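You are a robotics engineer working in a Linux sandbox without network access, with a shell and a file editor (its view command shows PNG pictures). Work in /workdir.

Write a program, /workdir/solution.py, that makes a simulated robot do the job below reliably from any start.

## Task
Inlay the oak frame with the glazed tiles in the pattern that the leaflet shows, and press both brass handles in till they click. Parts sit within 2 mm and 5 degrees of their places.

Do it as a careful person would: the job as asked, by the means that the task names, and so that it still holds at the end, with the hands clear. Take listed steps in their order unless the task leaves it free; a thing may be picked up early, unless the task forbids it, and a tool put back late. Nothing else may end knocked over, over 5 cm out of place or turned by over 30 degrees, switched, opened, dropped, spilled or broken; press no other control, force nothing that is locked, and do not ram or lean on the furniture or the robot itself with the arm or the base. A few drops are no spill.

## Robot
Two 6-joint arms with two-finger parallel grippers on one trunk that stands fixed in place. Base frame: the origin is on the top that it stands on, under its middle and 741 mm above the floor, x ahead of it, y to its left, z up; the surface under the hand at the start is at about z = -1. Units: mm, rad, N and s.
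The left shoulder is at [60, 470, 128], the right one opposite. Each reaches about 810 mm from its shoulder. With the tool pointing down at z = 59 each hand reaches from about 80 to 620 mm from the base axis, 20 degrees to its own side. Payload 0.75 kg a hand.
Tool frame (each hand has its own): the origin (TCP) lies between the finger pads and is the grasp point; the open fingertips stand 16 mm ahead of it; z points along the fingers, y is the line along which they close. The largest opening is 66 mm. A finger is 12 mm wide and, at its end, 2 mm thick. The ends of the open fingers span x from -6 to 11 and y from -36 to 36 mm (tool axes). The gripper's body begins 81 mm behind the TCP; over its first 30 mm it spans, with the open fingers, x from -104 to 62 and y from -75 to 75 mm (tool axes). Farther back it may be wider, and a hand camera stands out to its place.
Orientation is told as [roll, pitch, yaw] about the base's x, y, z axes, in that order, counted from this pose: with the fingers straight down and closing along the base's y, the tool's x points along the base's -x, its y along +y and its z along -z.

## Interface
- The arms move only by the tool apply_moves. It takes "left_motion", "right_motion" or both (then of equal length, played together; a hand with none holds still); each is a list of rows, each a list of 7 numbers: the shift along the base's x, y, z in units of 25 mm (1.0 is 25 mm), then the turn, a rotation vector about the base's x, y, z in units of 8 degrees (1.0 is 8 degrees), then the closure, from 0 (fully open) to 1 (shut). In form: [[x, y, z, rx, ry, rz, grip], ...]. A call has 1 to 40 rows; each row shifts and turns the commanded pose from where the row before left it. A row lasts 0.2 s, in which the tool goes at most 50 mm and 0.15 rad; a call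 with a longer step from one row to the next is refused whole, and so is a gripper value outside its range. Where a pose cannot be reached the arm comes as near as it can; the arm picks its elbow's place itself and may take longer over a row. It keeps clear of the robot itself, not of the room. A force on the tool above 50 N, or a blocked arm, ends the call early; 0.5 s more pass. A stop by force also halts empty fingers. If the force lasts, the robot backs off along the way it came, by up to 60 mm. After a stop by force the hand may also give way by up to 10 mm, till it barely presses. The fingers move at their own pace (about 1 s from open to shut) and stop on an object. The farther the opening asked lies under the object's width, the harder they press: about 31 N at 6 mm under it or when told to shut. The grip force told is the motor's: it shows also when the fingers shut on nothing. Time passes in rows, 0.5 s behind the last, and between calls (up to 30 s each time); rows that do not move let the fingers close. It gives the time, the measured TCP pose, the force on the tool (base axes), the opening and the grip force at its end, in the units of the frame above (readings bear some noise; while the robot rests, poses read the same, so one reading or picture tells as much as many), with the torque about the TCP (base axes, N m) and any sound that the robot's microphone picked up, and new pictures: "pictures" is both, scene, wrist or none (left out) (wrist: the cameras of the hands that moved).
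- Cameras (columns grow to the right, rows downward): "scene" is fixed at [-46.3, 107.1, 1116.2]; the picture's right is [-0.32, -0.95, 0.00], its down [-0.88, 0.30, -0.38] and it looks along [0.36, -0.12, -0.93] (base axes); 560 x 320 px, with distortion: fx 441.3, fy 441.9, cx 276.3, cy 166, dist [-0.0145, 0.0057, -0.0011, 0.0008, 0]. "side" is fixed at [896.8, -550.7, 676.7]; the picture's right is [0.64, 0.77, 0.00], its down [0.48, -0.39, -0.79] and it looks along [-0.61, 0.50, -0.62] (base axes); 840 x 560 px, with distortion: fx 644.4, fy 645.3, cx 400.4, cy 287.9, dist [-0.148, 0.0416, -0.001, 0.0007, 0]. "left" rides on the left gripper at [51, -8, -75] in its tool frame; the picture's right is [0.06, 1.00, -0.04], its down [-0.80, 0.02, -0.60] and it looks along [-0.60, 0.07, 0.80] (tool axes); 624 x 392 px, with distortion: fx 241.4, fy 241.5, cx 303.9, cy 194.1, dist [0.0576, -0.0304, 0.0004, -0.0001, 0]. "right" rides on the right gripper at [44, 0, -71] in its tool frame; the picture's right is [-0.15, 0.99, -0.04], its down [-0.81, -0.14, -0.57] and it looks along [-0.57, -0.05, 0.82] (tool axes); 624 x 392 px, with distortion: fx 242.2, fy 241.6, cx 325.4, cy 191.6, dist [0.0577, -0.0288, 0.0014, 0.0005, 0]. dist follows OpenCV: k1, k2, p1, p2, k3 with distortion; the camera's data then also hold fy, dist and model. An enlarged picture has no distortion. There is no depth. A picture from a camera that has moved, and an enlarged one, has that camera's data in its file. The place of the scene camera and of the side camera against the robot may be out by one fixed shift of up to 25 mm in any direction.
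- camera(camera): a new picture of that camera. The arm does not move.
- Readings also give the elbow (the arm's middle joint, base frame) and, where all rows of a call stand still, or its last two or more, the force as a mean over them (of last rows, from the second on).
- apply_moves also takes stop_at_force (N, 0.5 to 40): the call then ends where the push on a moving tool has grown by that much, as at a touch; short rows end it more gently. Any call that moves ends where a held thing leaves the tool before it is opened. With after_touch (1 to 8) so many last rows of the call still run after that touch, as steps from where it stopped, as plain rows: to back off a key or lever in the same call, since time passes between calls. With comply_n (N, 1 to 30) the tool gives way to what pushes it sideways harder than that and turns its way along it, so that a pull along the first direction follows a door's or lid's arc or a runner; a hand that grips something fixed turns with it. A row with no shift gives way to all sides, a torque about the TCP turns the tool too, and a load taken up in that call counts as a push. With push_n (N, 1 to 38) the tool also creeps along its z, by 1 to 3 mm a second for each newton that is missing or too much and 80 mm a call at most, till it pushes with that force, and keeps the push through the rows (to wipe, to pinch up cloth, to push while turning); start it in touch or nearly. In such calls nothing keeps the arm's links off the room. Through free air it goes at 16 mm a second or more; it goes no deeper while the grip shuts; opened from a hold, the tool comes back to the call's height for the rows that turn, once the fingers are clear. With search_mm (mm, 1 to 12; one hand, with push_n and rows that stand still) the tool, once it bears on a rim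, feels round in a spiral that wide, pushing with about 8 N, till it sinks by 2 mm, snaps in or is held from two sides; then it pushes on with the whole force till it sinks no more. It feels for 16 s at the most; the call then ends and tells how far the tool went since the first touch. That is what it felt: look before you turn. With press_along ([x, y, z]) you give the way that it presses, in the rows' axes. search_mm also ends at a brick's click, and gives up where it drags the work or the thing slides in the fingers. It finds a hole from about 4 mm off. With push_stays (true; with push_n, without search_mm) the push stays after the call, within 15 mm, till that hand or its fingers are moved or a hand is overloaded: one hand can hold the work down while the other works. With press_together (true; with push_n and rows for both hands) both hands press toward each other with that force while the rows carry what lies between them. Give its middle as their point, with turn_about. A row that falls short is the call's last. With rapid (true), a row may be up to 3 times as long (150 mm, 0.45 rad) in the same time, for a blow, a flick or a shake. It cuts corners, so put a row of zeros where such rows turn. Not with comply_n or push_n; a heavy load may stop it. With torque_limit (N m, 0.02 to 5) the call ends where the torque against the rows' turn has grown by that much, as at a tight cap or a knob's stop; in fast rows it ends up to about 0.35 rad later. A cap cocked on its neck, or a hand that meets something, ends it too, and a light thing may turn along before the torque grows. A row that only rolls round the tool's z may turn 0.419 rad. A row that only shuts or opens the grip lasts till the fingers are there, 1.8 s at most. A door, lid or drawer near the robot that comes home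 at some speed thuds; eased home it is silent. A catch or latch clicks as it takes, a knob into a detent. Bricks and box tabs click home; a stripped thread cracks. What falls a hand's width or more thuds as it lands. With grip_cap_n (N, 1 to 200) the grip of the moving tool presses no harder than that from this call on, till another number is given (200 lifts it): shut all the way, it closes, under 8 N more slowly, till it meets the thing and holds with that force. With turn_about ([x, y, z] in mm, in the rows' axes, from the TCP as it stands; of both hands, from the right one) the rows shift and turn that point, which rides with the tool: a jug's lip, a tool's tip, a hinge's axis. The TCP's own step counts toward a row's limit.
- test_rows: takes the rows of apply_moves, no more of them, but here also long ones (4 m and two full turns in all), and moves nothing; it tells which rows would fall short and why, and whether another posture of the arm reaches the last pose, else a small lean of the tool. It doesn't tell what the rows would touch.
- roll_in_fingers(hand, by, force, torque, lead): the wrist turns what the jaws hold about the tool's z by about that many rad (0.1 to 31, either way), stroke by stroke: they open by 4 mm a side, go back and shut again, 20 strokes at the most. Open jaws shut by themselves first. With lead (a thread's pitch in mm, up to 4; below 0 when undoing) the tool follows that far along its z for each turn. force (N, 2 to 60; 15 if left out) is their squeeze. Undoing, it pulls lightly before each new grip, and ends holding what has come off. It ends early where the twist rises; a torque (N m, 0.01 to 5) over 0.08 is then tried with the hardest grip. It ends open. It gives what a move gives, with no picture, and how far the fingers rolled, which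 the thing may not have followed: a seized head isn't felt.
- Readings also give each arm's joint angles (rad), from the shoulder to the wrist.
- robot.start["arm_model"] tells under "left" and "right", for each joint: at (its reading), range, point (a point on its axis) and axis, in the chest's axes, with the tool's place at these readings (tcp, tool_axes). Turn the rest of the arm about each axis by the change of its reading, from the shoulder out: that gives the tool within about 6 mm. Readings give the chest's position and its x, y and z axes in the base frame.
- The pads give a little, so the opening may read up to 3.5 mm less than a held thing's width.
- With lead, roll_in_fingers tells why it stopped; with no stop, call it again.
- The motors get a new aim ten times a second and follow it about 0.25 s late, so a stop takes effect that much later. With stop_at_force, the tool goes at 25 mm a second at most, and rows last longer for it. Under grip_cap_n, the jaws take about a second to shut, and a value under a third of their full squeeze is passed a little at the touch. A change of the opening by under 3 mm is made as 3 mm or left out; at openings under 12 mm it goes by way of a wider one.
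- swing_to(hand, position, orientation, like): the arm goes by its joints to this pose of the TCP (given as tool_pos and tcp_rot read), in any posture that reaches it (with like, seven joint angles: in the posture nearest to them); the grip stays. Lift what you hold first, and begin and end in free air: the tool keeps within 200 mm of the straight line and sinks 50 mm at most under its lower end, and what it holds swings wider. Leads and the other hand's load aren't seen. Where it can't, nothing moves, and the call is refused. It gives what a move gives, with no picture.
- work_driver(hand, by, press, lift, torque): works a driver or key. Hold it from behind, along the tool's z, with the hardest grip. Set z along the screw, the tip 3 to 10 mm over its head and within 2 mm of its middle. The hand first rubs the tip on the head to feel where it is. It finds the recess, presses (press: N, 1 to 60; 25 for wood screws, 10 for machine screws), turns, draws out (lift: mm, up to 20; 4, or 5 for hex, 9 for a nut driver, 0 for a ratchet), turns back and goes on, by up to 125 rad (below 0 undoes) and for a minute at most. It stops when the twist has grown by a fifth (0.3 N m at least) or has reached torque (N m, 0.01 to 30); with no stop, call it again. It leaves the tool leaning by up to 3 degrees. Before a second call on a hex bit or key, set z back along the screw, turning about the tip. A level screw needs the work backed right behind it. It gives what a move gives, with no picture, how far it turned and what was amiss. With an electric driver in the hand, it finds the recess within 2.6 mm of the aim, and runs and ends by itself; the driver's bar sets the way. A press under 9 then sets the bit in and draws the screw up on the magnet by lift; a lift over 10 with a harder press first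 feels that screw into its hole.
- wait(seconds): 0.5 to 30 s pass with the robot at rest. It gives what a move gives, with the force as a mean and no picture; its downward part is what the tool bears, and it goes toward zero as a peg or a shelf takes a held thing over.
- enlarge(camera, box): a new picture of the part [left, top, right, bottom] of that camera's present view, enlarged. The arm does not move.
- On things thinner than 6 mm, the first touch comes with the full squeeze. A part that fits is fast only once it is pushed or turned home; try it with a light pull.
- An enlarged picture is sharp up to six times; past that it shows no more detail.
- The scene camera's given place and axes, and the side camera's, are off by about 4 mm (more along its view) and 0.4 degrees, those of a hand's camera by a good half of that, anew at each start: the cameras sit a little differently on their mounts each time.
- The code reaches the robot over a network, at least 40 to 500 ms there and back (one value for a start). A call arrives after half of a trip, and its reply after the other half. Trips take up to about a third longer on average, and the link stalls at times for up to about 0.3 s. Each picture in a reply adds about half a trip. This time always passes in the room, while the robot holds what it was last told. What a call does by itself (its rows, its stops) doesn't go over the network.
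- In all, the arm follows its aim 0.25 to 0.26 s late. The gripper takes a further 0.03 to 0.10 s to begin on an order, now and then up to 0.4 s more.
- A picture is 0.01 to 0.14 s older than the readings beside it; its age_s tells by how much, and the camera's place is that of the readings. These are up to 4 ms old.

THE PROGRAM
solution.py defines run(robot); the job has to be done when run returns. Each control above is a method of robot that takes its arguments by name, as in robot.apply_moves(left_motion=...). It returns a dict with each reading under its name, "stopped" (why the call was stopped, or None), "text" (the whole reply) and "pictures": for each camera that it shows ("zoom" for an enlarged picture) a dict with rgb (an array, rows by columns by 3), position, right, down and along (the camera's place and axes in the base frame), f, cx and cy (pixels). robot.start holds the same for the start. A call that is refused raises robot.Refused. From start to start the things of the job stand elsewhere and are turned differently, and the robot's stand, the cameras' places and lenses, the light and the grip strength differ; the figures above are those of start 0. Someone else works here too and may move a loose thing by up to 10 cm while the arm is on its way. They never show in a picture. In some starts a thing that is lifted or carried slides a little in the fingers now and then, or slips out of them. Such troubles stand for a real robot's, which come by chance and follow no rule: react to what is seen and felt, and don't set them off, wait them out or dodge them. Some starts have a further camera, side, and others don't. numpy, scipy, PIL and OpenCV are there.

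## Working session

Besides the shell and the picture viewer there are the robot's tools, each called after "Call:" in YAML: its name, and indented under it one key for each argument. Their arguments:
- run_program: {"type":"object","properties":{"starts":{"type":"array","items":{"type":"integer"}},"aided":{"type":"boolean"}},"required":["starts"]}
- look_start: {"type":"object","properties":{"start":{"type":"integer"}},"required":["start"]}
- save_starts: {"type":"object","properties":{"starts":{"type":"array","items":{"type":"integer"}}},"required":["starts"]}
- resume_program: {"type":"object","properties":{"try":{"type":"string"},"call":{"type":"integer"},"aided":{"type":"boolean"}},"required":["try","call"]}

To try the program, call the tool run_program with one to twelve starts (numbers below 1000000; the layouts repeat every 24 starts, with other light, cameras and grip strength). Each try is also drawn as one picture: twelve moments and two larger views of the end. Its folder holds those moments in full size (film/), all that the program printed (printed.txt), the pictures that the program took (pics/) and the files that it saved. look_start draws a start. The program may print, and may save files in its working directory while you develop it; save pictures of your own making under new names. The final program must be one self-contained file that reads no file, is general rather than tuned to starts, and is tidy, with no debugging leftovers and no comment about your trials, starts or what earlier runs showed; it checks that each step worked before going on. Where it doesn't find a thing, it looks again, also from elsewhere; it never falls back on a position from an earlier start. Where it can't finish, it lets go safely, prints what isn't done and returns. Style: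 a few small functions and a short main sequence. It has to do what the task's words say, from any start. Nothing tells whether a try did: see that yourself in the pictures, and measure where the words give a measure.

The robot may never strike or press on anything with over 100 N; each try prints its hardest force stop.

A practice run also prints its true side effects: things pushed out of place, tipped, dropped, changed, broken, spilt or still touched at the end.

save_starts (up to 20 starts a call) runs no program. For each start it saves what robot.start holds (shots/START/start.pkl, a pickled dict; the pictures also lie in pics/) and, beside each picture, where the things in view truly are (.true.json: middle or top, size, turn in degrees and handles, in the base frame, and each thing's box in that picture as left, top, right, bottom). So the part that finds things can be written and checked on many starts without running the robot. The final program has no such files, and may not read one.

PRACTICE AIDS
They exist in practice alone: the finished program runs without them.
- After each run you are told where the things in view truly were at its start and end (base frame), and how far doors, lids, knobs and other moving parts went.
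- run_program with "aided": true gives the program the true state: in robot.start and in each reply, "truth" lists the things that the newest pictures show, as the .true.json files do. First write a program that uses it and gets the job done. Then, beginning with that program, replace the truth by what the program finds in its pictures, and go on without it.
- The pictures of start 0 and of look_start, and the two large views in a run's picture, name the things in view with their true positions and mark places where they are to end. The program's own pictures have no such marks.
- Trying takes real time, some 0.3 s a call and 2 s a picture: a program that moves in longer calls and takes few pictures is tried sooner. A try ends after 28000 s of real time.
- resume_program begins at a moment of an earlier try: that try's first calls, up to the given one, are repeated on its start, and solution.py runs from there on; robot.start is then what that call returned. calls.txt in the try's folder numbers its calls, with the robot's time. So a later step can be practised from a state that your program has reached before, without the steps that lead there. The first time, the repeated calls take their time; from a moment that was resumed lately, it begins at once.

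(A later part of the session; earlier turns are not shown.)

```bash
cd /workdir && wc -l src/* && cat src/00_head* src/10_shapes*
```

```text
   74 src/00_head.py
  212 src/10_shapes.py
  238 src/20_vision.py
  194 src/30_arm.py
   74 src/40_calib.py
  211 src/50_bench.py
   97 src/60_plan.py
  128 src/70_job.py
  231 src/80_errand.py
 1459 total
"""Inlay the oak frame with the glazed tiles and press both brass handles in.

Lengths are in mm, angles in rad, poses are 4 x 4 matrices in the base frame.
"""
from collections import namedtuple
from itertools import chain, islice, product

import cv2
import numpy as np
from scipy.optimize import least_squares
from scipy.spatial import ConvexHull
from scipy.spatial.transform import Rotation

X, Y, Z = np.eye(3)
DEG = np.pi / 180
inv, norm = np.linalg.inv, np.linalg.norm


class Trouble(Exception):
    """A step did not work out."""


# ---------------------------------------------------------------- poses

def pose(shift=(0, 0, 0), turn=(0, 0, 0)):
    """Pose from a shift and a rotation vector."""
    result = np.eye(4)
    result[:3, :3] = cv2.Rodrigues(np.array(turn, float))[0]
    result[:3, 3] = shift
    return result


def turned(turn):
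    return pose(turn=turn)


def yawed(degrees):
    return turned(degrees * DEG * Z)


def carry(by, points):
    return np.asarray(points, float) @ by[:3, :3].T + by[:3, 3]


def moved(start, change):
    """The pose shifted by change[:3] and turned about its own origin by change[3:]."""
    result = turned(change[3:]) @ start
    result[:3, 3] = start[:3, 3] + change[:3]
    return result


def between(start, end):
    """The change, as `moved` takes it, that leads from one pose to the other."""
    turn = Rotation.from_matrix(end[:3, :3] @ start[:3, :3].T).as_rotvec()
    return np.concatenate([end[:3, 3] - start[:3, 3], turn])


def raised(start, height):
    return pose(height * Z) @ start


def heading(vector):
    return np.arctan2(vector[1], vector[0])


def unit(vectors):
    return vectors / np.maximum(norm(vectors, axis=-1, keepdims=True), 1e-9)


def grid(*axes):
    return np.array(list(product(*axes)), float)


DOWN = turned(np.pi * Y)
# ---------------------------------------------------------------- the kit's shapes

PITCH = 76.0                                    # diagonal of a square pocket
INNER, OUTER = (113.0, 75.1), (146.9, 88.9)     # half sizes of the frame's rim
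RIM, BOARD = 8.4, 9.6                           # rim over the frame's floor, floor over the mat
HOLE = (133.0, 35.0)
RIB = np.array([(-0.9, 0), (-0.9, 2.2), (0, 3.5), (0.9, 2.2), (0.9, 0)])     # cross section
THICK = 13.0                                    # of a tile
TUBE, BAR, PIN = 4.3, 28.0, 8.0                 # a handle's radius, bar over collars, pin length
TIP = np.array([3.9, 0.4, 15])                  # middle of the fingertips in the tool frame


def line(start, end, spacing=3.0, margin=2.0):
    """Samples of a straight edge: rows of point and direction."""
    start, end = np.array(start, float), np.array(end, float)
    length, way = norm(end - start), unit(end - start)
    steps = np.linspace(margin, length - margin, max(2, int(length / spacing)))
    return np.c_[start + np.outer(steps, way), np.tile(way, (len(steps), 1))]


def ring(centre, radius, count=16):
    """Samples of a level circle."""
    angles = np.linspace(0, 2 * np.pi, count, endpoint=False)
    spokes = np.c_[np.cos(angles), np.sin(angles), 0 * angles]
    return np.c_[centre + radius * spokes, np.cross(Z, spokes)]


def sides(outline):
    """Start, end and outward normal of each side of an anticlockwise outline."""
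    points = np.c_[outline, np.zeros(len(outline))]
    return [(a, b, np.cross(unit(b - a), Z)) for a, b in zip(points, np.roll(points, -1, 0))]


def rectangle(half):
    return np.array([(1, 1), (-1, 1), (-1, -1), (1, -1)]) * np.array(half, float)


def pinches(spots, depth=0.0):
    """Tool poses, widths and costs of grasps that come down each spot's z, `depth` past it, and close along its y."""
    grasps = [(at @ turned(lean * DEG * Y) @ yawed(flip) @ DOWN @ pose(depth * Z - TIP), width, cost + (lean / 15) ** 2)
              for (at, width, cost), lean, flip in product(spots, range(-32, 33, 8), (0, 180))]
    return map(np.array, zip(*grasps))


class Shape:
    """A body made of convex pieces, each given by its corners."""
    twins = [yawed(0), yawed(180)]      # turns that leave it as it was
    attitudes = [np.eye(4)], []         # how it lies as a rule, and how else it may
    sides = []

    def __init__(self, *pieces):
        self.pieces, self.corners = pieces, np.vstack(pieces)
        self.middle = self.corners.mean(0)
        self.planes = [np.unique(ConvexHull(piece).equations.round(5), axis=0).T for piece in pieces]

    def tipped(self, degrees):
        """Its attitudes when tipped up so far on each of its sides."""
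        return [turned(degrees * DEG * np.cross(Z, out)) for _, _, out in self.sides]

    def distance(self, points):
        return np.min([(points @ planes[:3] + planes[3]).max(-1) for planes in self.planes], axis=0)

    def hides(self, points, eye):
        """Which of the points the body keeps from the eye."""
        hidden = False
        for planes in self.planes:
            outside, nearing = points @ planes[:3] + planes[3] - 0.4, unit(points - eye) @ planes[:3] + 1e-9
            enter = np.where(nearing > 0, outside / nearing, 3).max(1)
            hidden |= enter < np.where(nearing < 0, outside / nearing, 999).min(1)
        return hidden


class Prism(Shape):
    """An upright body on an anticlockwise outline, maybe on a foot and with a bevel round its top."""

    def __init__(self, outline, bottom, top, spacing=3.0, foot=0.0, bevel=0.0):
        super().__init__(np.array([(*corner, height) for corner in outline for height in (bottom, top)]))
        self.sides, self.bottom, self.top = sides(outline), bottom, top
        self.core = np.array([0.6 * top * Z + share * a for a, _, _ in self.sides for share in np.linspace(0.15, 0.78, 8)])
        low, high = bottom + foot, top - bevel
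        self.rims = []                  # for each side: upper edge, lower edge, both as one double edge
        for a, b, out in self.sides:
            rim = np.pad(line(a - out * bevel / 2, b - out * bevel / 2, spacing, 2.5), ((0, 0), (0, 1)))
            self.rims.append([rim + (0, 0, z, 0, 0, 0, drop) for z, drop in ((high, 0), (low, 0), (high, low - high))])

    def edges(self, eye):
        """Samples of the edges seen from the eye. A side that looks narrow gives a double edge."""
        facing = [(eye - a) @ out / norm(eye) for a, _, out in self.sides]
        result = [np.zeros((0, 7))]
        for index, (upper, lower, double) in enumerate(self.rims):
            if facing[index] > 0:
                result += [upper, lower] if facing[index] > 0.45 else [double]
            else:
                result += [upper] * int(eye[2] > self.top) + [lower] * int(eye[2] < self.bottom)
            if facing[index] * facing[index - 1] < 0:
                corner = self.sides[index][0] - unit(self.sides[index][0])
                heights = np.linspace(self.bottom + 4, self.top - 2, int(8 - 8 * unit(eye)[2] ** 2))
                result.append([*corner, *Z, 0] + np.outer(heights, np.eye(7)[2]))
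        return np.vstack(result)


class TileShape(Prism):
    """A tile; its origin is on its underside, midway between the places where it is gripped.

    A triangle has its long side along x and its right angle toward +y.
    """
    depth = 5.5                         # how far the fingertips reach down its sides
    play = 0.4, 0.4, 0.4, 0.15 * DEG, 0.15 * DEG, 0.4 * DEG         # doubt about its pose in the fingers

    def __init__(self, name, width, turns):
        tall = width + 1.2              # a triangle's height with its cut corner
        triangle = np.array([(tall, 0), (0, tall), (-tall, 0)]) - (0, width / 2)
        super().__init__(rectangle([width / 2] * 2) if turns == 4 else triangle, 0, THICK, width / 20, 2.2, 0.4)
        self.name, self.twins = name, [yawed(yaw) for yaw in range(0, 360, 360 // turns)]
        leaning = [turned(35 * DEG * yawed(yaw)[:3, 0]) for yaw in range(0, 360 // turns, 45)]
        self.attitudes = [np.eye(4)], leaning + self.tipped(90)
        spots = [(raised(twin, THICK - self.depth), width, 0) for twin in self.twins[:2]]
        for a, b, out in self.sides:
            at = np.eye(4)
            at[:3] = np.c_[unit(a - b), Z, -out, self.middle + ((a - self.middle) @ out - 11) * out]
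            spots.append((at, THICK, 0))
        self.grasps, self.widths, self.costs = pinches(spots)


class HandleShape(Shape):
    """A handle; its origin is midway between the collars' undersides, x runs along the bar, z up."""
    name, depth, play = "handle", 7.0, np.repeat([1.0, 1.5 * DEG], 3)
    attitudes = [turned(96 * DEG * X)], [turned(roll * DEG * X) for roll in (0, 25, 50, 72, 120)]

    def __init__(self):
        tube = (-TUBE, TUBE)
        super().__init__(grid((-34, 34), tube, tube) + BAR * Z,
                         *[grid(tube, tube, (-PIN, BAR)) + x * X for x in (-35, 35)])
        bend = np.linspace(0.1, 1.47, 6)
        half = np.vstack([line((0, 0, BAR), (24, 0, BAR), 2.4, 1.2), line((35, 0, 6), (35, 0, 17), 2, 1),
                          [(24 + 11 * np.sin(a), 0, 17 + 11 * np.cos(a), np.cos(a), 0, -np.sin(a)) for a in bend],
                          line((35, 0, -1), (35, 0, -5.5), 1, 0)])
        self.spine = np.vstack([half, half * (-1, 1, 1, -1, 1, 1)])
        self.radii = np.where(self.spine[:, 2:3] > 0, TUBE, 2.8)
        self.discs = [(np.array((x, 0, z)), ring((x, 0, z), radius, count), face) for x in (-35, 35)
                      for z, radius, count, face in ((0, 6.9, 14, -1), (2.5, 6.9, 14, 1), (-PIN, 1.6, 5, -1))]
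        self.corners = np.vstack([self.edges(1000 * way)[::2, :3] for way in (Y, Z, Y - Z, -Y - Z)])
        self.core = self.spine[self.spine[:, 2] > 0, :3]
        spots = [(pose((x, 0, BAR), roll * DEG * X), abs(x) / 7) for x in (0, -14, 14) for roll in range(-144, 145, 16)]
        spots += [(pose((x, 0, 11.5), 90 * DEG * Y) @ turned((side + roll) * DEG * X), 6 + abs(roll) / 4)
                  for x, side, roll in product((-35, 35), (-90, 90), (-16, 0, 16))]
        self.grasps, self.widths, self.costs = pinches([(at, 2 * TUBE, cost) for at, cost in spots], self.depth)

    def edges(self, eye):
        aside = self.radii * unit(np.cross(self.spine[:, 3:], eye - self.spine[:, :3]))
        result = [self.spine + side * np.c_[aside, 0 * aside] for side in (-1, 1)]
        for centre, rim, face in self.discs:
            sight = eye - centre
            result.append(rim[((rim[:, :3] - centre) @ sight > 0) != (face * sight[2] > 0)])
        result, spine = np.vstack(result), self.spine[:, :3] - eye
        passing = (spine ** 2).sum(1) - (unit(result[:, :3] - eye) @ spine.T) ** 2
        return result[(passing > 0.7 * self.radii.T ** 2).all(1)]


class FrameShape(Shape):
    """The frame; its origin is the middle of its floor, x runs along its length."""

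    def __init__(self):
        inner, outer = sides(rectangle(INNER)), sides(rectangle(OUTER))
        super().__init__(Prism(rectangle(INNER), -BOARD, 0).corners,
                         *[np.array([corner + z * Z for corner in (*within[:2], *without[:2]) for z in (-BOARD, RIM)])
                           for within, without in zip(inner, outer)])
        self.rim = np.vstack([ring((x, y, RIM), 3.35) for x, y in rectangle(HOLE)]
                             + [line(a + RIM * Z, b + RIM * Z) for a, b, _ in inner + outer])
        self.ribs = [(line(a, b, 5, 6), out) for centre in grid((-1, 0, 1), (-0.5, 0.5))
                     for a, b, out in sides(PITCH * (centre + [(0.5, 0), (0, 0.5), (-0.5, 0), (0, -0.5)]))]
        self.core = grid((-123, 123), range(-80, 81, 10), [RIM])

    def edges(self, eye):
        ribs = []
        for rib, out in self.ribs:
            across = RIB @ (1, (rib[0, :3] - eye) @ out / eye[2])
            ribs += [rib + [*(side * out + height * Z), 0, 0, 0] for side, height in RIB[[across.argmin(), across.argmax()]]]
        ribs = np.vstack(ribs)
        sight = eye - ribs[:, :3]
        at_rim = ribs[:, :2] + sight[:, :2] * (RIM - ribs[:, 2:3]) / sight[:, 2:]
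        return np.vstack([self.rim, ribs[(abs(at_rim) + 1 < INNER).all(1)]])


FRAME, HANDLE = FrameShape(), HandleShape()
SQUARE = TileShape("square", 50, 4)
LARGE = TileShape("large triangle", 32.4, 1)
SMALL = TileShape("small triangle", 21.4, 1)
STRIP = Prism(rectangle((48, 11)), 0, 7.6)      # a handle's wooden holder
MAT = Prism(rectangle((450, 150)), -12, 0, 8)
TABLE = Shape(grid((-2000, 2000), (-2000, 2000), (-500, MAT.bottom)))
LEAFLET = Prism(rectangle((210.5, 150)) + (0, 150), -0.1, 0, 8)
EASEL = Shape(grid((-212, 212), (0, 302), (-200, 0)))       # the leaflet with what is behind it
TRUNK = Shape(*[grid((-140, 166), (y - 108, y + 108), (-20, 8)) for y in (-470, 470)],
              *[Prism(ring((x, y, 0), radius, 8)[:, :2], -20, top).corners for x, y, radius, top in [
                  (0, 0, 60, 75), (0, 0, 30, 250), (60, -470, 78, 200), (60, 470, 78, 200)]])


def facing(x, y, way, z=0):
    return pose((x, y, z), (heading(way) - np.pi / 2) * Z)


SIGNS = list(product((-1, 1), (-1, 1)))
STEPS = [       # the leaflet's steps in their order: colour, shape and places in the frame
    ("red", SQUARE, [facing(38 * x, 0, (1, 1)) for x in (-1, 1)]),
    ("yellow", SQUARE, [facing(0, 38 * y, (1, 1)) for y in (-1, 1)]),
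    ("teal", SQUARE, [facing(76 * x, 38 * y, (1, 1)) for x, y in SIGNS]),
    ("white", LARGE, [facing(38 * x, 58 * y, (0, -y)) for x, y in SIGNS]),
    ("yellow", LARGE, [facing(96 * x, 0, (-x, 0)) for x in (-1, 1)]),
    ("red", SMALL, [facing(103.8 * x, 65.8 * y, (x, y)) for x, y in SIGNS]),
    ("brass", HANDLE, [facing(HOLE[0] * x, 0, (x, 0), RIM) for x in (-1, 1)]),
]
```

```bash
cd /workdir && cat src/30_arm*
```

```text
# ---------------------------------------------------------------- the arms

JOINTS = [0, 1, 3, 4, 5, 6]             # the readings that belong to real joints
KINK = 0.196                            # the elbow's reading with the arm stretched
OPEN = 66.0
BODY = [grid((-35, 0, 35), (-75, -38, 0, 38, 75), (-81, -125)),        # rails
        grid((-104, -75, -45), (-25, 0, 25), (-81, -110, -145)),       # bracket
        grid((40, 62), (-22, 22), (-62, -100)),                        # camera
        grid((-40, 40), (-40, 40), (-160, -200, -240))]                # wrist


def fingers(opening):
    """Points on each of the two fingers in the tool frame, for one opening or several."""
    x, y, back = grid((-1, 0, 1), (0, 1), (0, 4, 10, 20, 35, 60)).T
    finger = np.c_[x * (5 + 0.23 * back), y * (2 + 0.4 * back), -back] + np.multiply.outer(opening, [Y / 2])
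    return [TIP + finger * (1, side, 1) for side in (-1, 1)]


class Arm:
    """An arm with its camera. Its poses are true ones, corrected by `zero` and `mount`."""

    def __init__(self, robot, name):
        self.robot, self.name, self.side = robot, name, 1 if name == "left" else -1
        model = robot.start["arm_model"][name]
        links = np.diff([model["point"][index] for index in (1, 3, 5)] + [model["tcp"]], axis=0)
        self.shoulder, self.lengths = model["point"][1] + np.round(robot.start["chest position"]), norm(links, axis=1)
        self.signs = np.where([1, 0, 0, 1, 0, 1], np.sign(model["axis"][0][2]), 1)
        self.range = np.array(model["range"])[JOINTS]
        self.range[2, 0] = KINK + 0.05
        self.zero = np.zeros(6)         # true joint angles less their readings
        self.camera, self.snapped = Camera(robot, name), False
        self.read(robot.wait(seconds=0.5))
        self.mount = inv(self.pose) @ camera_pose(self.camera.whole)
        self.opening = self.width
        self.aim = None                 # joint angles of the commanded pose, where known

    def read(self, reply):
        """Take the joint angles from the tool's pose, which is told more finely than they are."""
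        turn = Rotation.from_euler("xyz", reply[self.name + "_tcp_rot"]).as_rotvec()
        self.joints = self.solve(pose(reply[self.name + "_tool_pos"], turn) @ DOWN)[0][0] + self.zero
        self.width = reply[self.name + "_width"]
        self.force = np.array(reply[self.name + "_wrist_force"])
        self.snapped |= any(sound in str(reply.get("heard")) for sound in ("snap", "click"))

    def chain(self, joints):
        """The tool's pose at these true joint angles."""
        (waist, shoulder, elbow, twist, bend, roll), (upper, fore, hand) = joints * self.signs, self.lengths
        return (pose(self.shoulder, waist * Z) @ turned((shoulder + KINK) * Y) @ pose(upper * Z, (elbow - KINK) * Y)
                @ pose(fore * Z, twist * Z) @ turned(bend * Y) @ pose(hand * Z, roll * Z))

    def pose_at(self, joints):
        return self.chain(joints + self.zero)

    @property
    def pose(self):
        return self.pose_at(self.joints)

    def solve(self, goals):
        """For each goal the joint readings that put the tool there, and how far they keep from their limits."""
        goals, (upper, fore, hand) = np.reshape(goals, (-1, 4, 4)), self.lengths
        wrist = goals[:, :3, 3] - hand * goals[:, :3, 2] - self.shoulder
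        elbow = np.arccos((((wrist ** 2).sum(1) - upper ** 2 - fore ** 2) / (2 * upper * fore)).clip(-1, 1))
        shoulder = np.arccos(unit(wrist)[:, 2]) - np.arctan2(fore * np.sin(elbow), upper + fore * np.cos(elbow))
        turn = (Rotation.from_euler("ZY", np.c_[heading(wrist.T), shoulder + elbow]).inv().as_matrix() @ goals[:, :3, :3]).T
        joints = np.c_[heading(wrist.T), shoulder - KINK, elbow + KINK, heading(turn[2]), np.arccos(turn[2, 2].clip(-1, 1)),
                       np.arctan2(turn[1, 2], -turn[0, 2])] * self.signs - self.zero
        return joints, np.c_[joints - self.range[:, 0], self.range[:, 1] - joints, joints[:, 4] - 0.2].min(1)

    def reaches(self, goals):
        return self.solve(goals)[1] > 0.15

    def anchor(self):
        """Make the commanded pose known by commanding the pose that the arm has."""
        self.aim = self.joints - self.sag(self.joints)
        tool = self.chain(self.aim)
        angles = Rotation.from_matrix((tool @ DOWN)[:3, :3]).as_euler("xyz")
        self.read(self.robot.swing_to(hand=self.name, position=tool[:3, 3].tolist(), orientation=angles.tolist(),
                                      like=np.insert(self.aim, 2, 0).tolist()))

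    def sag(self, joints, way=0):
        """How far weight and friction keep the joints from their aim as they move this way."""
        (_, upper, fore, twist, bend, _), sin, cos = joints + (0, KINK, joints[1], 0, 0, 0), np.sin, np.cos
        load = 5.7 * sin(upper) + 3.3 * sin(fore)       # N m at the shoulder
        weight = [0, 3 * load, 1 + 7 * sin(fore), -10 * sin(fore) * sin(twist) * sin(bend),
                  6.5 * (cos(fore) * sin(bend) + sin(fore) * cos(twist) * cos(bend)), 0]
        return (weight - way * np.array([2.4, 5 + 1.5 * abs(load), 7.5, 3.3, 4, 3.2])) / 1000

    def rows(self, aims, start):
        tools = [self.chain(joints) for joints in [start, *aims]]
        closure = float(np.clip(1 - self.opening / OPEN, 0, 1))
        return [(between(a, b) / np.repeat([25, 8 * DEG], 3)).tolist() + [closure] for a, b in zip(tools, tools[1:])]

    def send(self, aims):
        """Command these joint aims one after the other."""
        for first in range(0, len(aims), 40):
            batch = aims[first:first + 40]
            reply = self.robot.apply_moves(**{self.name + "_motion": self.rows(batch, self.aim)})
            self.read(reply)
            self.aim = batch[-1]
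            if reply["stopped"]:
                raise Trouble(f"the {self.name} arm was stopped: {reply['stopped']}")

    def follow(self, path):
        """Take the joints along the path, each aimed so far ahead that it does move."""
        steps = np.diff([self.joints, *path], axis=0)
        ways = np.sign(steps) * (abs(steps) > 3e-4)
        taut = [self.joints - self.sag(self.joints, 0.6 * ways[0])] * (len(path) > 1)
        self.send(self.paced(taut + [joints - self.sag(joints, way) for joints, way in zip(path, ways)]))
        if abs(self.joints - path[-1]).max() > 0.12:
            raise Trouble(f"the {self.name} arm fell short")

    def paced(self, aims):
        """The aims with long steps divided into rows, and without the steps too small for the arm to notice."""
        result = [self.aim]
        for aim in aims:
            change = between(self.chain(result[-1]), self.chain(aim))
            steps = int(max(norm(change[:3]) / 46, norm(change[3:]) / 0.146) + 0.992)
            result += list(np.linspace(result[-1], aim, steps + 1)[1:])
        return result[1:]

    def path(self, goals):
        joints, margins = self.solve(goals)
        if margins.min() < 0.02:
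            raise Trouble(f"out of the {self.name} arm's reach")
        return list(joints)

    def straight(self, start, goal, stride=25.0):
        """Joint path along a straight line, `stride` mm a row."""
        change = between(start, goal)
        steps = int(max(norm(change[:3]) / stride, norm(change[3:]) / 0.12)) + 1
        return self.path([moved(start, change * (step + 1) / steps) for step in range(steps)])

    def move(self, goal, stride=10.0):
        self.follow(self.straight(self.pose, goal, stride))

    def route(self, goal, height):
        """Joint path up to `height` at least, across with the wrist on a straight line, and down to the goal."""
        start, end = ends = [raised(tool, max(0, height - tool[2, 3])) for tool in (self.pose, goal)]
        first, last = self.path(ends)
        tools = [self.pose_at(joints) for joints in np.linspace(first, last, 7)]
        swing = 6 * max(norm(between(a, b)[3:]) for a, b in zip(tools, tools[1:]))
        tools = []
        for share in np.linspace(0, 1, int(max(norm((end - start)[:3, 3]) / 40, swing / 0.135)) + 2)[1:]:
            tool, blend = self.pose_at(first + share * (last - first)), start + share * (end - start)
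            wrist = (blend[:3, 3] - self.lengths[2] * blend[:3, 2] - self.shoulder)[:2]
            wrist += unit(wrist) * max(0, 230 - norm(wrist)) * np.sin(share * np.pi)
            tool[:3, 3] = *(self.shoulder[:2] + wrist + self.lengths[2] * tool[:2, 2]), blend[2, 3]
            tools.append(tool)
        return (self.straight(self.pose, start) * int(height > self.pose[2, 3]) + self.path(tools)
                + self.straight(end, goal) * int(height > goal[2, 3]))

    def travel(self, goal, height):
        self.follow(self.route(goal, height))

    def settle(self, goal, within, tries, points=TIP + grid((-20, 20), (-20, 20), [0])):
        """Bring these points of the tool to rest where they are at the goal, by the wrist alone if that will do."""
        def miss(tool):
            gaps = carry(tool, points) - carry(goal, points)
            return max(norm(gaps[:, :2], axis=1).max() / within, abs(gaps[:, 2]).max() / (within + 0.6))

        extra = np.zeros(6)
        for _ in range(tries):
            if miss(self.pose) < 1:
                break
            error, before = between(np.eye(4), inv(self.pose) @ goal), self.joints
            swing = np.cross(Z, error[:3]) / self.lengths[2] + error[5] * Z
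            swung = self.pose @ pose(-self.lengths[2] * Z, swing) @ pose(self.lengths[2] * Z)
            change = self.path([swung if miss(swung) < 0.85 and before[4] > 0.5 else goal])[0] - before
            change *= abs(change) > 0.001
            self.send(self.paced([before + change + extra - self.sag(before, 0.9 * np.sign(change))]))
            extra = np.clip(extra + 0.2 * (before + change - self.joints), -0.008, 0.008)

    def yielding(self, force):
        """How far the joints have to be aimed beyond where they are for the tool to push with this force."""
        levers = [(self.pose_at(self.joints + turn) - self.pose)[:3, 3] for turn in np.eye(6) / 1000]
        return np.array([3, 3, 3, 8, 8, 0]) / 1000 * (levers @ force)

    def grip(self, opening):
        """Open or shut the fingers to this opening and wait till they are there."""
        self.opening = opening
        self.send([self.aim] * 2)

    def look(self, points=None, margin=0.0):
        return self.masked(self.camera.look(self.pose @ self.mount, points, margin))

    def masked(self, view, pieces=()):
        for piece in [*fingers(self.width), *pieces]:
            view.hide(carry(self.pose, np.vstack([piece + shift for shift in grid(*[(-0.7, 0.7)] * 3)])))
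        return view

    def park(self):
        spot = pose((190, self.side * 680, 200), self.side * Z) @ DOWN
        if norm(between(self.pose, spot)[:3]) > 30:
            self.travel(spot, 150)
```

```bash
cd /workdir && cat src/20_vision* src/40_calib*
```

```text
# ---------------------------------------------------------------- fitting shapes to pictures

WAYS = 12       # edge directions told apart in the rough search


def camera_pose(picture):
    axes = np.array([picture["right"], picture["down"], picture["along"]]).T
    return pose(picture["position"], Rotation.from_matrix(axes).as_rotvec())


def gradients(tones):
    """The products xx, yy and xy of a picture's slopes."""
    dx, dy = (cv2.Sobel(tones, cv2.CV_32F, *order) / 8 for order in ((1, 0), (0, 1)))
    return np.array([(dx * dx).sum(2), (dy * dy).sum(2), (dx * dy).sum(2)])


class View:
    """An undistorted picture, where it was taken from, and which pixels are of use."""

    def __init__(self, picture, camera):
        self.rgb, self.camera = picture["rgb"], camera
        self.f, self.centre = picture["f"], np.array([picture["cx"], picture["cy"]]) - 0.5
        self.size = np.array(self.rgb.shape[1::-1])
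        logs = np.log(cv2.GaussianBlur(self.rgb.astype(np.float32), (0, 0), 0.8) + 20)
        self.tones = logs - 0.45 * logs.mean(2, keepdims=True)      # colour counts more than shade
        self.clear = np.zeros(self.rgb.shape[:2], np.uint8)
        self.clear[3:-3, 3:-3] = 1
        self.blockers = []              # things that may stand in front of what is fitted
        self.known = []                 # things that a search is to pass over

    def pixels(self, points):
        local = carry(inv(self.camera), points)
        return self.centre + self.f * local[..., :2] / np.maximum(local[..., 2:], 1)

    def ground(self, pixels, height):
        """Where the pixels' rays meet the level plane at this height."""
        flat = (np.atleast_2d(pixels) - self.centre) / self.f
        rays = np.c_[flat, np.ones(len(flat))] @ self.camera[:3, :3].T
        eye = self.camera[:3, 3]
        return eye + rays * (height - eye[2]) / np.minimum(rays[:, 2:], -1e-3)

    def crop(self, point, radius):
        """The part of the view round a point."""
        pixels = self.pixels(point + radius * grid((-1, 1), (-1, 1), [0]) @ self.camera[:3, :3].T)
        left, top = np.clip(pixels.min(0), 0, self.size - 20).astype(int)
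        right, bottom = np.clip(pixels.max(0), (left + 20, top + 20), self.size).astype(int)
        cx, cy = self.centre + 0.5 - (left, top)
        part = View({"rgb": self.rgb[top:bottom, left:right], "f": self.f, "cx": cx, "cy": cy}, self.camera)
        part.clear &= self.clear[top:bottom, left:right]
        part.known = self.known
        return part

    def cover(self, points):
        """Mask of the points' convex hull."""
        hull = cv2.convexHull(np.clip(self.pixels(points), -9999, 9999).round().astype(np.int32))
        return cv2.fillConvexPoly(np.zeros_like(self.clear), hull, 1)

    def hide(self, points):
        self.clear = self.clear & ~cv2.dilate(self.cover(points), np.ones((5, 5)))

    def unknown(self):
        """Mask of the clear pixels that no known thing accounts for."""
        covers = [self.cover(carry(thing.place, piece)) for thing in self.known for piece in thing.shape.pieces]
        return self.clear & ~cv2.dilate(np.max([0 * self.clear] + covers, axis=0), np.ones((7, 7)))

    def shows(self, pixels):
        columns, rows = np.clip(pixels, 0, self.size - 1).astype(int).T
        return self.clear[rows, columns] > 0

    def tint(self, points):
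        """The colour where these points have least glare, as logs of red over green and green over blue."""
        pixels = self.pixels(points)
        columns, rows = pixels[self.shows(pixels)].astype(int).T
        tints = sorted([np.zeros(2), *-np.diff(self.tones[rows, columns])], key=norm)
        return np.median(tints[len(tints) * 2 // 3:], axis=0)

    def outline(self, shape, place):
        """The shape's edges in this view: points, pixels, normals, and pixels of a second edge close by."""
        edges = shape.edges(carry(inv(place), self.camera[:3, 3]))
        points = carry(place, edges[:, :3])
        pixels = self.pixels(points)
        along = unit(self.pixels(points + 0.1 * edges[:, 3:6] @ place[:3, :3].T) - pixels)
        seconds = self.pixels(points + np.outer(edges[:, 6:].sum(1), place[:3, 2]))
        seen = self.shows(pixels)
        for thing in self.blockers:
            back = inv(thing.place)
            seen &= ~thing.shape.hides(carry(back, points), carry(back, self.camera[:3, 3])) & (thing.distance(points) > 2.9)
        return points[seen], pixels[seen], along[seen, ::-1] * (1, -1), seconds[seen]

    def slopes(self, pixels, normals, steps):
        """How fast the picture changes at these steps along each normal."""
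        profile = 0
        for aside in range(-2, 3):
            starts = pixels + aside * normals[:, ::-1] * (1, -1)
            spots = (starts[:, None] + steps[:, None] * normals[:, None]).astype(np.float32)
            profile = profile + cv2.remap(self.tones, spots, None, cv2.INTER_LINEAR, borderMode=cv2.BORDER_REPLICATE)
        return norm(profile[:, 2:] - profile[:, :-2], axis=2) / 5

    def edge_offsets(self, pixels, normals, seconds, reach):
        """How far along each normal the picture has an edge, and how strong that is."""
        steps = np.arange(-np.ceil(reach) - 1, np.ceil(reach) + 1.1, 0.5)
        slope = self.slopes(pixels, normals, steps)
        second = cv2.dilate(self.slopes(seconds, normals, steps), np.ones((1, 7)))[:, 1:-1]
        before, here, after = slope[:, :-2], slope[:, 1:-1], slope[:, 2:]
        places = steps[2:-2] + 0.25 * (before - after) / np.minimum(before - 2 * here + after, -1e-6)
        peaks = here * (here >= before) * (here > after)
        best = np.arange(len(peaks)), (peaks * second * np.exp(-4 * (steps[2:-2] / reach) ** 2)).argmax(1)
        return places[best].clip(-2 * reach, 2 * reach), peaks[best]

    def edge_maps(self, shrink):
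        """For each edge direction, how near such an edge is, in the picture shrunk so much."""
        tones = cv2.resize(self.tones, None, fx=1 / shrink, fy=1 / shrink, interpolation=cv2.INTER_AREA)
        hidden = cv2.resize(self.unknown().astype(np.float32), tones.shape[1::-1], interpolation=cv2.INTER_AREA) < 0.99
        xx, yy, xy = gradients(tones)
        maps = []
        for angle in np.arange(WAYS) * np.pi / WAYS:
            across = abs(xx * np.cos(angle) ** 2 + yy * np.sin(angle) ** 2 + xy * np.sin(2 * angle))
            strength = np.sqrt(across) - 2 * np.sqrt(abs(xx + yy - across)) - 0.005
            strength = np.tanh(np.maximum(strength, 0) / 0.06).astype(np.float32)
            maps.append(np.where(hidden, 0.2, cv2.GaussianBlur(strength * ~hidden, (0, 0), 1.0)))
        return np.array(maps)


def fit(views, shape, place, reach=3.0, spread=(10.0, 10 * DEG), prior=None):
    """Pull the shape's edges onto the pictures' edges, starting within `reach` mm.

    `spread` tells how far the pose may be from the prior, in shift and turn or for each of
    the six ways. Gives the pose and the share of the edges found, in the direction where it is least.
    """
    prior = place if prior is None else prior
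    hold = np.diag(np.repeat(spread, 6 // len(spread)) ** -2.0)
    for narrowing in (0, 0.2, 0.4, 0.6, 0.8, 1, 1):
        rows = [np.zeros((0, 11))]
        for view in views:
            points, pixels, normals, seconds = view.outline(shape, place)
            if len(points):
                depth = carry(inv(view.camera), points)[:, 2:]
                pull = np.c_[view.f * normals, -(normals * (pixels - view.centre)).sum(1)]
                pull = pull / depth @ view.camera[:3, :3].T
                wide, narrow = np.maximum(2, np.array([reach, 1.1]) * view.f / np.median(depth))
                span = wide * (narrow / wide) ** narrowing
                offsets, strengths = view.edge_offsets(pixels, normals, seconds, span)
                trust = np.minimum(1, strengths / max(0.04, 0.2 * np.quantile(strengths, 0.75))) ** 2
                rows.append(np.c_[np.c_[pull, np.cross(points - place[:3, 3], pull), offsets] / narrow,
                                  trust, np.full(len(trust), span / narrow), normals])
        rows = np.vstack(rows)
        if len(rows) < 12:
            return place, 0.0
        slopes, (offsets, trust, spans), normals, change = rows[:, :6], rows[:, 6:9].T, rows[:, 9:], np.zeros(6)
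        back = hold @ between(place, prior)
        for scales in np.outer(np.geomspace(1, 0.25, 7), spans):
            weighted = slopes.T * trust / (1 + ((offsets - slopes @ change) / scales) ** 2) / (2 * scales) ** 2
            change = np.linalg.solve(weighted @ slopes + hold, weighted @ offsets + back)
        place = moved(place, change)
    found = normals.T * trust * (abs(offsets - slopes @ change) < 0.5) @ normals
    return place, np.linalg.eigvals(found @ inv(normals.T @ normals + 0.5 * np.eye(2))).real.min()


def search(view, shape, guesses, radius, grain=1.5, count=4):
    """Slide each guessed pose sideways by up to `radius` mm; gives the best few."""
    if not guesses:
        return []
    depth = carry(inv(view.camera), guesses[0][:3, 3])[2]
    shrink = max(1.0, grain * view.f / depth)
    span = int(radius * view.f / depth / shrink) + 1
    maps = np.pad(view.edge_maps(shrink), ((0, 0), (span, span + 1), (span, span + 1)), constant_values=0.2)
    windows = np.lib.stride_tricks.sliding_window_view(maps, (2 * span + 1,) * 2, axis=(1, 2))
    results = []
    for guess in guesses:
        _, pixels, normals, _ = view.outline(shape, guess)
        if len(pixels) >= 12:
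            ways = np.round(heading(normals.T) * WAYS / np.pi).astype(int) % WAYS
            columns, rows = ((pixels + 0.5) / shrink).astype(int).T
            thin = slice(None, None, 1 + len(ways) // 150)
            scores = windows[ways[thin], rows[thin], columns[thin]].mean(0)
            row, column = np.unravel_index(scores.argmax(), scores.shape)
            results.append((scores.max(), guess, np.array([column - span, row - span]) * shrink))
    return [pose(view.ground(view.pixels(guess[:3, 3]) + slide, guess[2, 3])[0] - guess[:3, 3]) @ guess
            for _, guess, slide in sorted(results, key=lambda result: -result[0])[:count]]


def best_fit(views, shape, guesses, **options):
    fits = [fit(views, shape, guess, **options) for guess in guesses]
    return max(fits, key=lambda result: result[1], default=(None, 0.0))


def track(views, shape, place, spread):
    """Fit a part that should be near this place; gives its pose and whether it has plainly shifted."""
    near, found = fit(views, shape, place, 3, spread)
    free, better = fit(views, shape, place, 6, (5, 10 * DEG))
    if max(found, better) < 0.7 and shape is HANDLE:
        guesses = [place @ pose(spot, turn) @ pose(-spot)
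                   for spot, turn in product(grid((-35, 35), [0], [14]), 10 * DEG * np.array([X, -X, Z, -Z]))]
        free, better = best_fit(views, shape, [place] + guesses, reach=6, spread=(5, 10 * DEG))
    print('      track', round(found, 2), round(better, 2), d6(near, free)) #DEV
    if max(found, better) < 0.4:
        raise Trouble(f"the {shape.name} was lost from sight")
    return (free, True) if better > found + (0.04 if shape is HANDLE else 0.2) else (near, False)


class Camera:
    """One of the robot's cameras; all its pictures are taken enlarged, so without distortion."""

    def __init__(self, robot, name):
        self.robot, self.name = robot, name
        self.whole = robot.camera(camera=name)["pictures"][name]

    def enlarge(self, middle, half):
        box = np.r_[middle - half, middle + half].round().tolist()
        return self.robot.enlarge(camera=self.name, box=box)["pictures"]["zoom"]

    def look(self, camera, points=None, margin=0.0):
        """A view from the pose `camera` that takes in the points, or else all there is."""
        whole = View(self.whole, camera)
        middle, half = whole.size / 2, whole.size / 2
        if points is not None:
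            around = np.reshape(points, (-1, 1, 3)) + margin * np.vstack([np.eye(3), -np.eye(3)])
            pixels = np.clip(whole.pixels(around.reshape(-1, 3)), 0, whole.size)
            half = half * np.clip((np.ptp(pixels, axis=0) / whole.size).max(), 1 / 6, 1)
            middle = np.clip((pixels.min(0) + pixels.max(0)) / 2, half, whole.size - half)
        return View(self.enlarge(middle, half), camera)

    def scan(self, camera, parts):
        """One large view, put together from parts x parts enlarged pictures."""
        size = np.array(self.whole["rgb"].shape[1::-1])
        rough, half = self.enlarge(size / 2, size / 2), 0.53 * size / parts
        whole = {key: parts * rough[key] for key in ("f", "cx", "cy")}
        whole["rgb"] = cv2.resize(rough["rgb"], None, fx=parts, fy=parts)
        for middle in grid(*np.linspace(half, size - half, parts).T):
            piece = self.enlarge(middle, half)
            scale = whole["f"] / piece["f"]
            shift = [whole[key] - 0.5 - scale * (piece[key] - 0.5) for key in ("cx", "cy")]
            piece = cv2.cvtColor(piece["rgb"], cv2.COLOR_RGB2RGBA)
            piece = cv2.warpAffine(piece, np.c_[scale * np.eye(2), shift], whole["rgb"].shape[1::-1])
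            inside = piece[..., 3] == 255
            gain = np.median((whole["rgb"][inside] + 1.0) / (piece[inside, :3] + 1.0), axis=0)
            whole["rgb"][inside] = np.minimum(gain * piece[inside, :3], 255)
        return View(whole, camera)
# ---------------------------------------------------------------- calibration on the frame

def find_frame(scene):
    """The frame's pose as the scene camera sees it from its given place."""
    middle = np.array([330.0, 0, 20])
    view = scene.look(camera_pose(scene.whole), middle + grid((-190, 190), (-290, 290), [0]))
    guesses = [pose(middle + rise * Z, yaw * DEG * Z) for yaw in range(60, 121, 2) for rise in (-20, 20)]
    place, found = best_fit([view], FRAME, search(view, FRAME, guesses, 150, 2), reach=10, spread=(50, DEG))
    if found < 0.5:
        raise Trouble("the frame was not found")
    view = scene.look(view.camera, carry(place, FRAME.corners), 10)
    return fit([view], FRAME, place, 4, (30, 30, 30, 0.2 * DEG, 0.2 * DEG, DEG),
               pose(place[:3, 3], heading(place[:, 0]) * Z))[0]


def sight_frame(view, frame):
    """The frame's pose in the camera's own axes, where the camera may be some degrees out."""
    maps = view.edge_maps(2)
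    turns = Rotation.from_rotvec(grid(np.arange(-9, 9.1, 0.6), np.arange(-9, 9.1, 0.6), np.arange(-9, 9.1, 1.5)) * DEG)
    guesses = []
    for shift in 14 * np.vstack([0 * Z, np.eye(3), -np.eye(3)]):
        points, _, normals, _ = view.outline(FRAME, pose(shift) @ frame)
        thin = slice(None, None, 1 + len(points) // 150)
        ways = np.round(heading(normals[thin].T) * WAYS / np.pi).astype(int) % WAYS
        local = carry(inv(view.camera), points[thin]) @ turns.inv().as_matrix()
        pixels = (view.centre + view.f * local[..., :2] / local[..., 2:]) / 2
        pixels = np.clip(pixels, 0, view.size // 2 - 1).astype(int)
        best = turns[maps[ways, pixels[..., 1], pixels[..., 0]].sum(1).argmax()]
        guesses.append(view.camera @ turned(best.as_rotvec()) @ inv(view.camera) @ pose(shift) @ frame)
    place, found = best_fit([view], FRAME, guesses, reach=7, spread=(50, 20 * DEG))
    return inv(view.camera) @ place if found > 0.5 else None


def adjust(arms, mounts, sightings, frame):
    """Fit joint zeros, camera mounts and the frame's pose to the sightings; gives that pose."""
    spread = np.r_[np.tile(np.r_[np.array([1, 1, 1, 3, 3, 3]) * DEG, [2.5] * 3, [0.3 * DEG] * 3], 2), 20, 20, 20, DEG]

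    def errors(values):
        for arm, mount, own in zip(arms, mounts, (values * spread)[:24].reshape(2, 12)):
            arm.zero, arm.mount = own[:6], moved(mount, own[6:])
        place = moved(frame, np.insert((values * spread)[24:], 3, (0, 0)))
        misses = [between(arm.pose_at(joints) @ arm.mount @ seen, place) / np.repeat([0.4, 0.15 * DEG], 3)
                  for arm, joints, seen in sightings]
        return np.concatenate([values, *misses])

    values = least_squares(errors, np.zeros(len(spread)), loss="soft_l1", f_scale=2, max_nfev=25).x
    print('   rms',errors(values)[28:].reshape(-1,6).std(0).round(2),(values*spread)[24:].round(2)) #DEV
    errors(values)
    return moved(frame, np.insert((values * spread)[24:], 3, (0, 0)))


def calibrate(arms, frame):
    """Let both hands view the frame in several postures, to learn where they truly are."""
    mounts, sightings = [arm.mount for arm in arms], []
    rough = frame = pose(frame[:3, 3], heading(frame[:, 0]) * Z)
    for arm in arms:
        # distance, offset to the arm's side, then yaw, pitch and roll in degrees
        for distance, aside, yaw, pitch, roll in [
                (170, 50, 70, -10, 0), (130, 40, 0, 0, 0), (110, 50, -40, 10, 20), (120, 40, 20, 0, 35),
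                (110, 30, 90, -30, 0), (70, 60, 100, 5, 0), (110, 60, 130, 0, -25), (70, 70, 180, 0, 0)]:
            target = frame[:3, 3] + arm.side * aside * Y
            tool = pose(target, -arm.side * yaw * DEG * Z) @ turned(np.array([-arm.side * roll, pitch, 0]) * DEG)
            tool = tool @ DOWN @ pose(-distance * Z)
            if arm.reaches(tool):
                arm.travel(tool, 0)
                seen = sight_frame(arm.look(), frame)
                print(arm.name,distance,yaw,seen is not None,between(arm.pose,tool).round(2)) #DEV
                if seen is not None:
                    sightings.append((arm, arm.joints, seen))
                    frame = adjust(arms, mounts, sightings, rough)
        arm.park()
        if sum(sighting[0] is arm for sighting in sightings) < 4:
            raise Trouble(f"the {arm.name} hand does not see the frame")
    return frame
```

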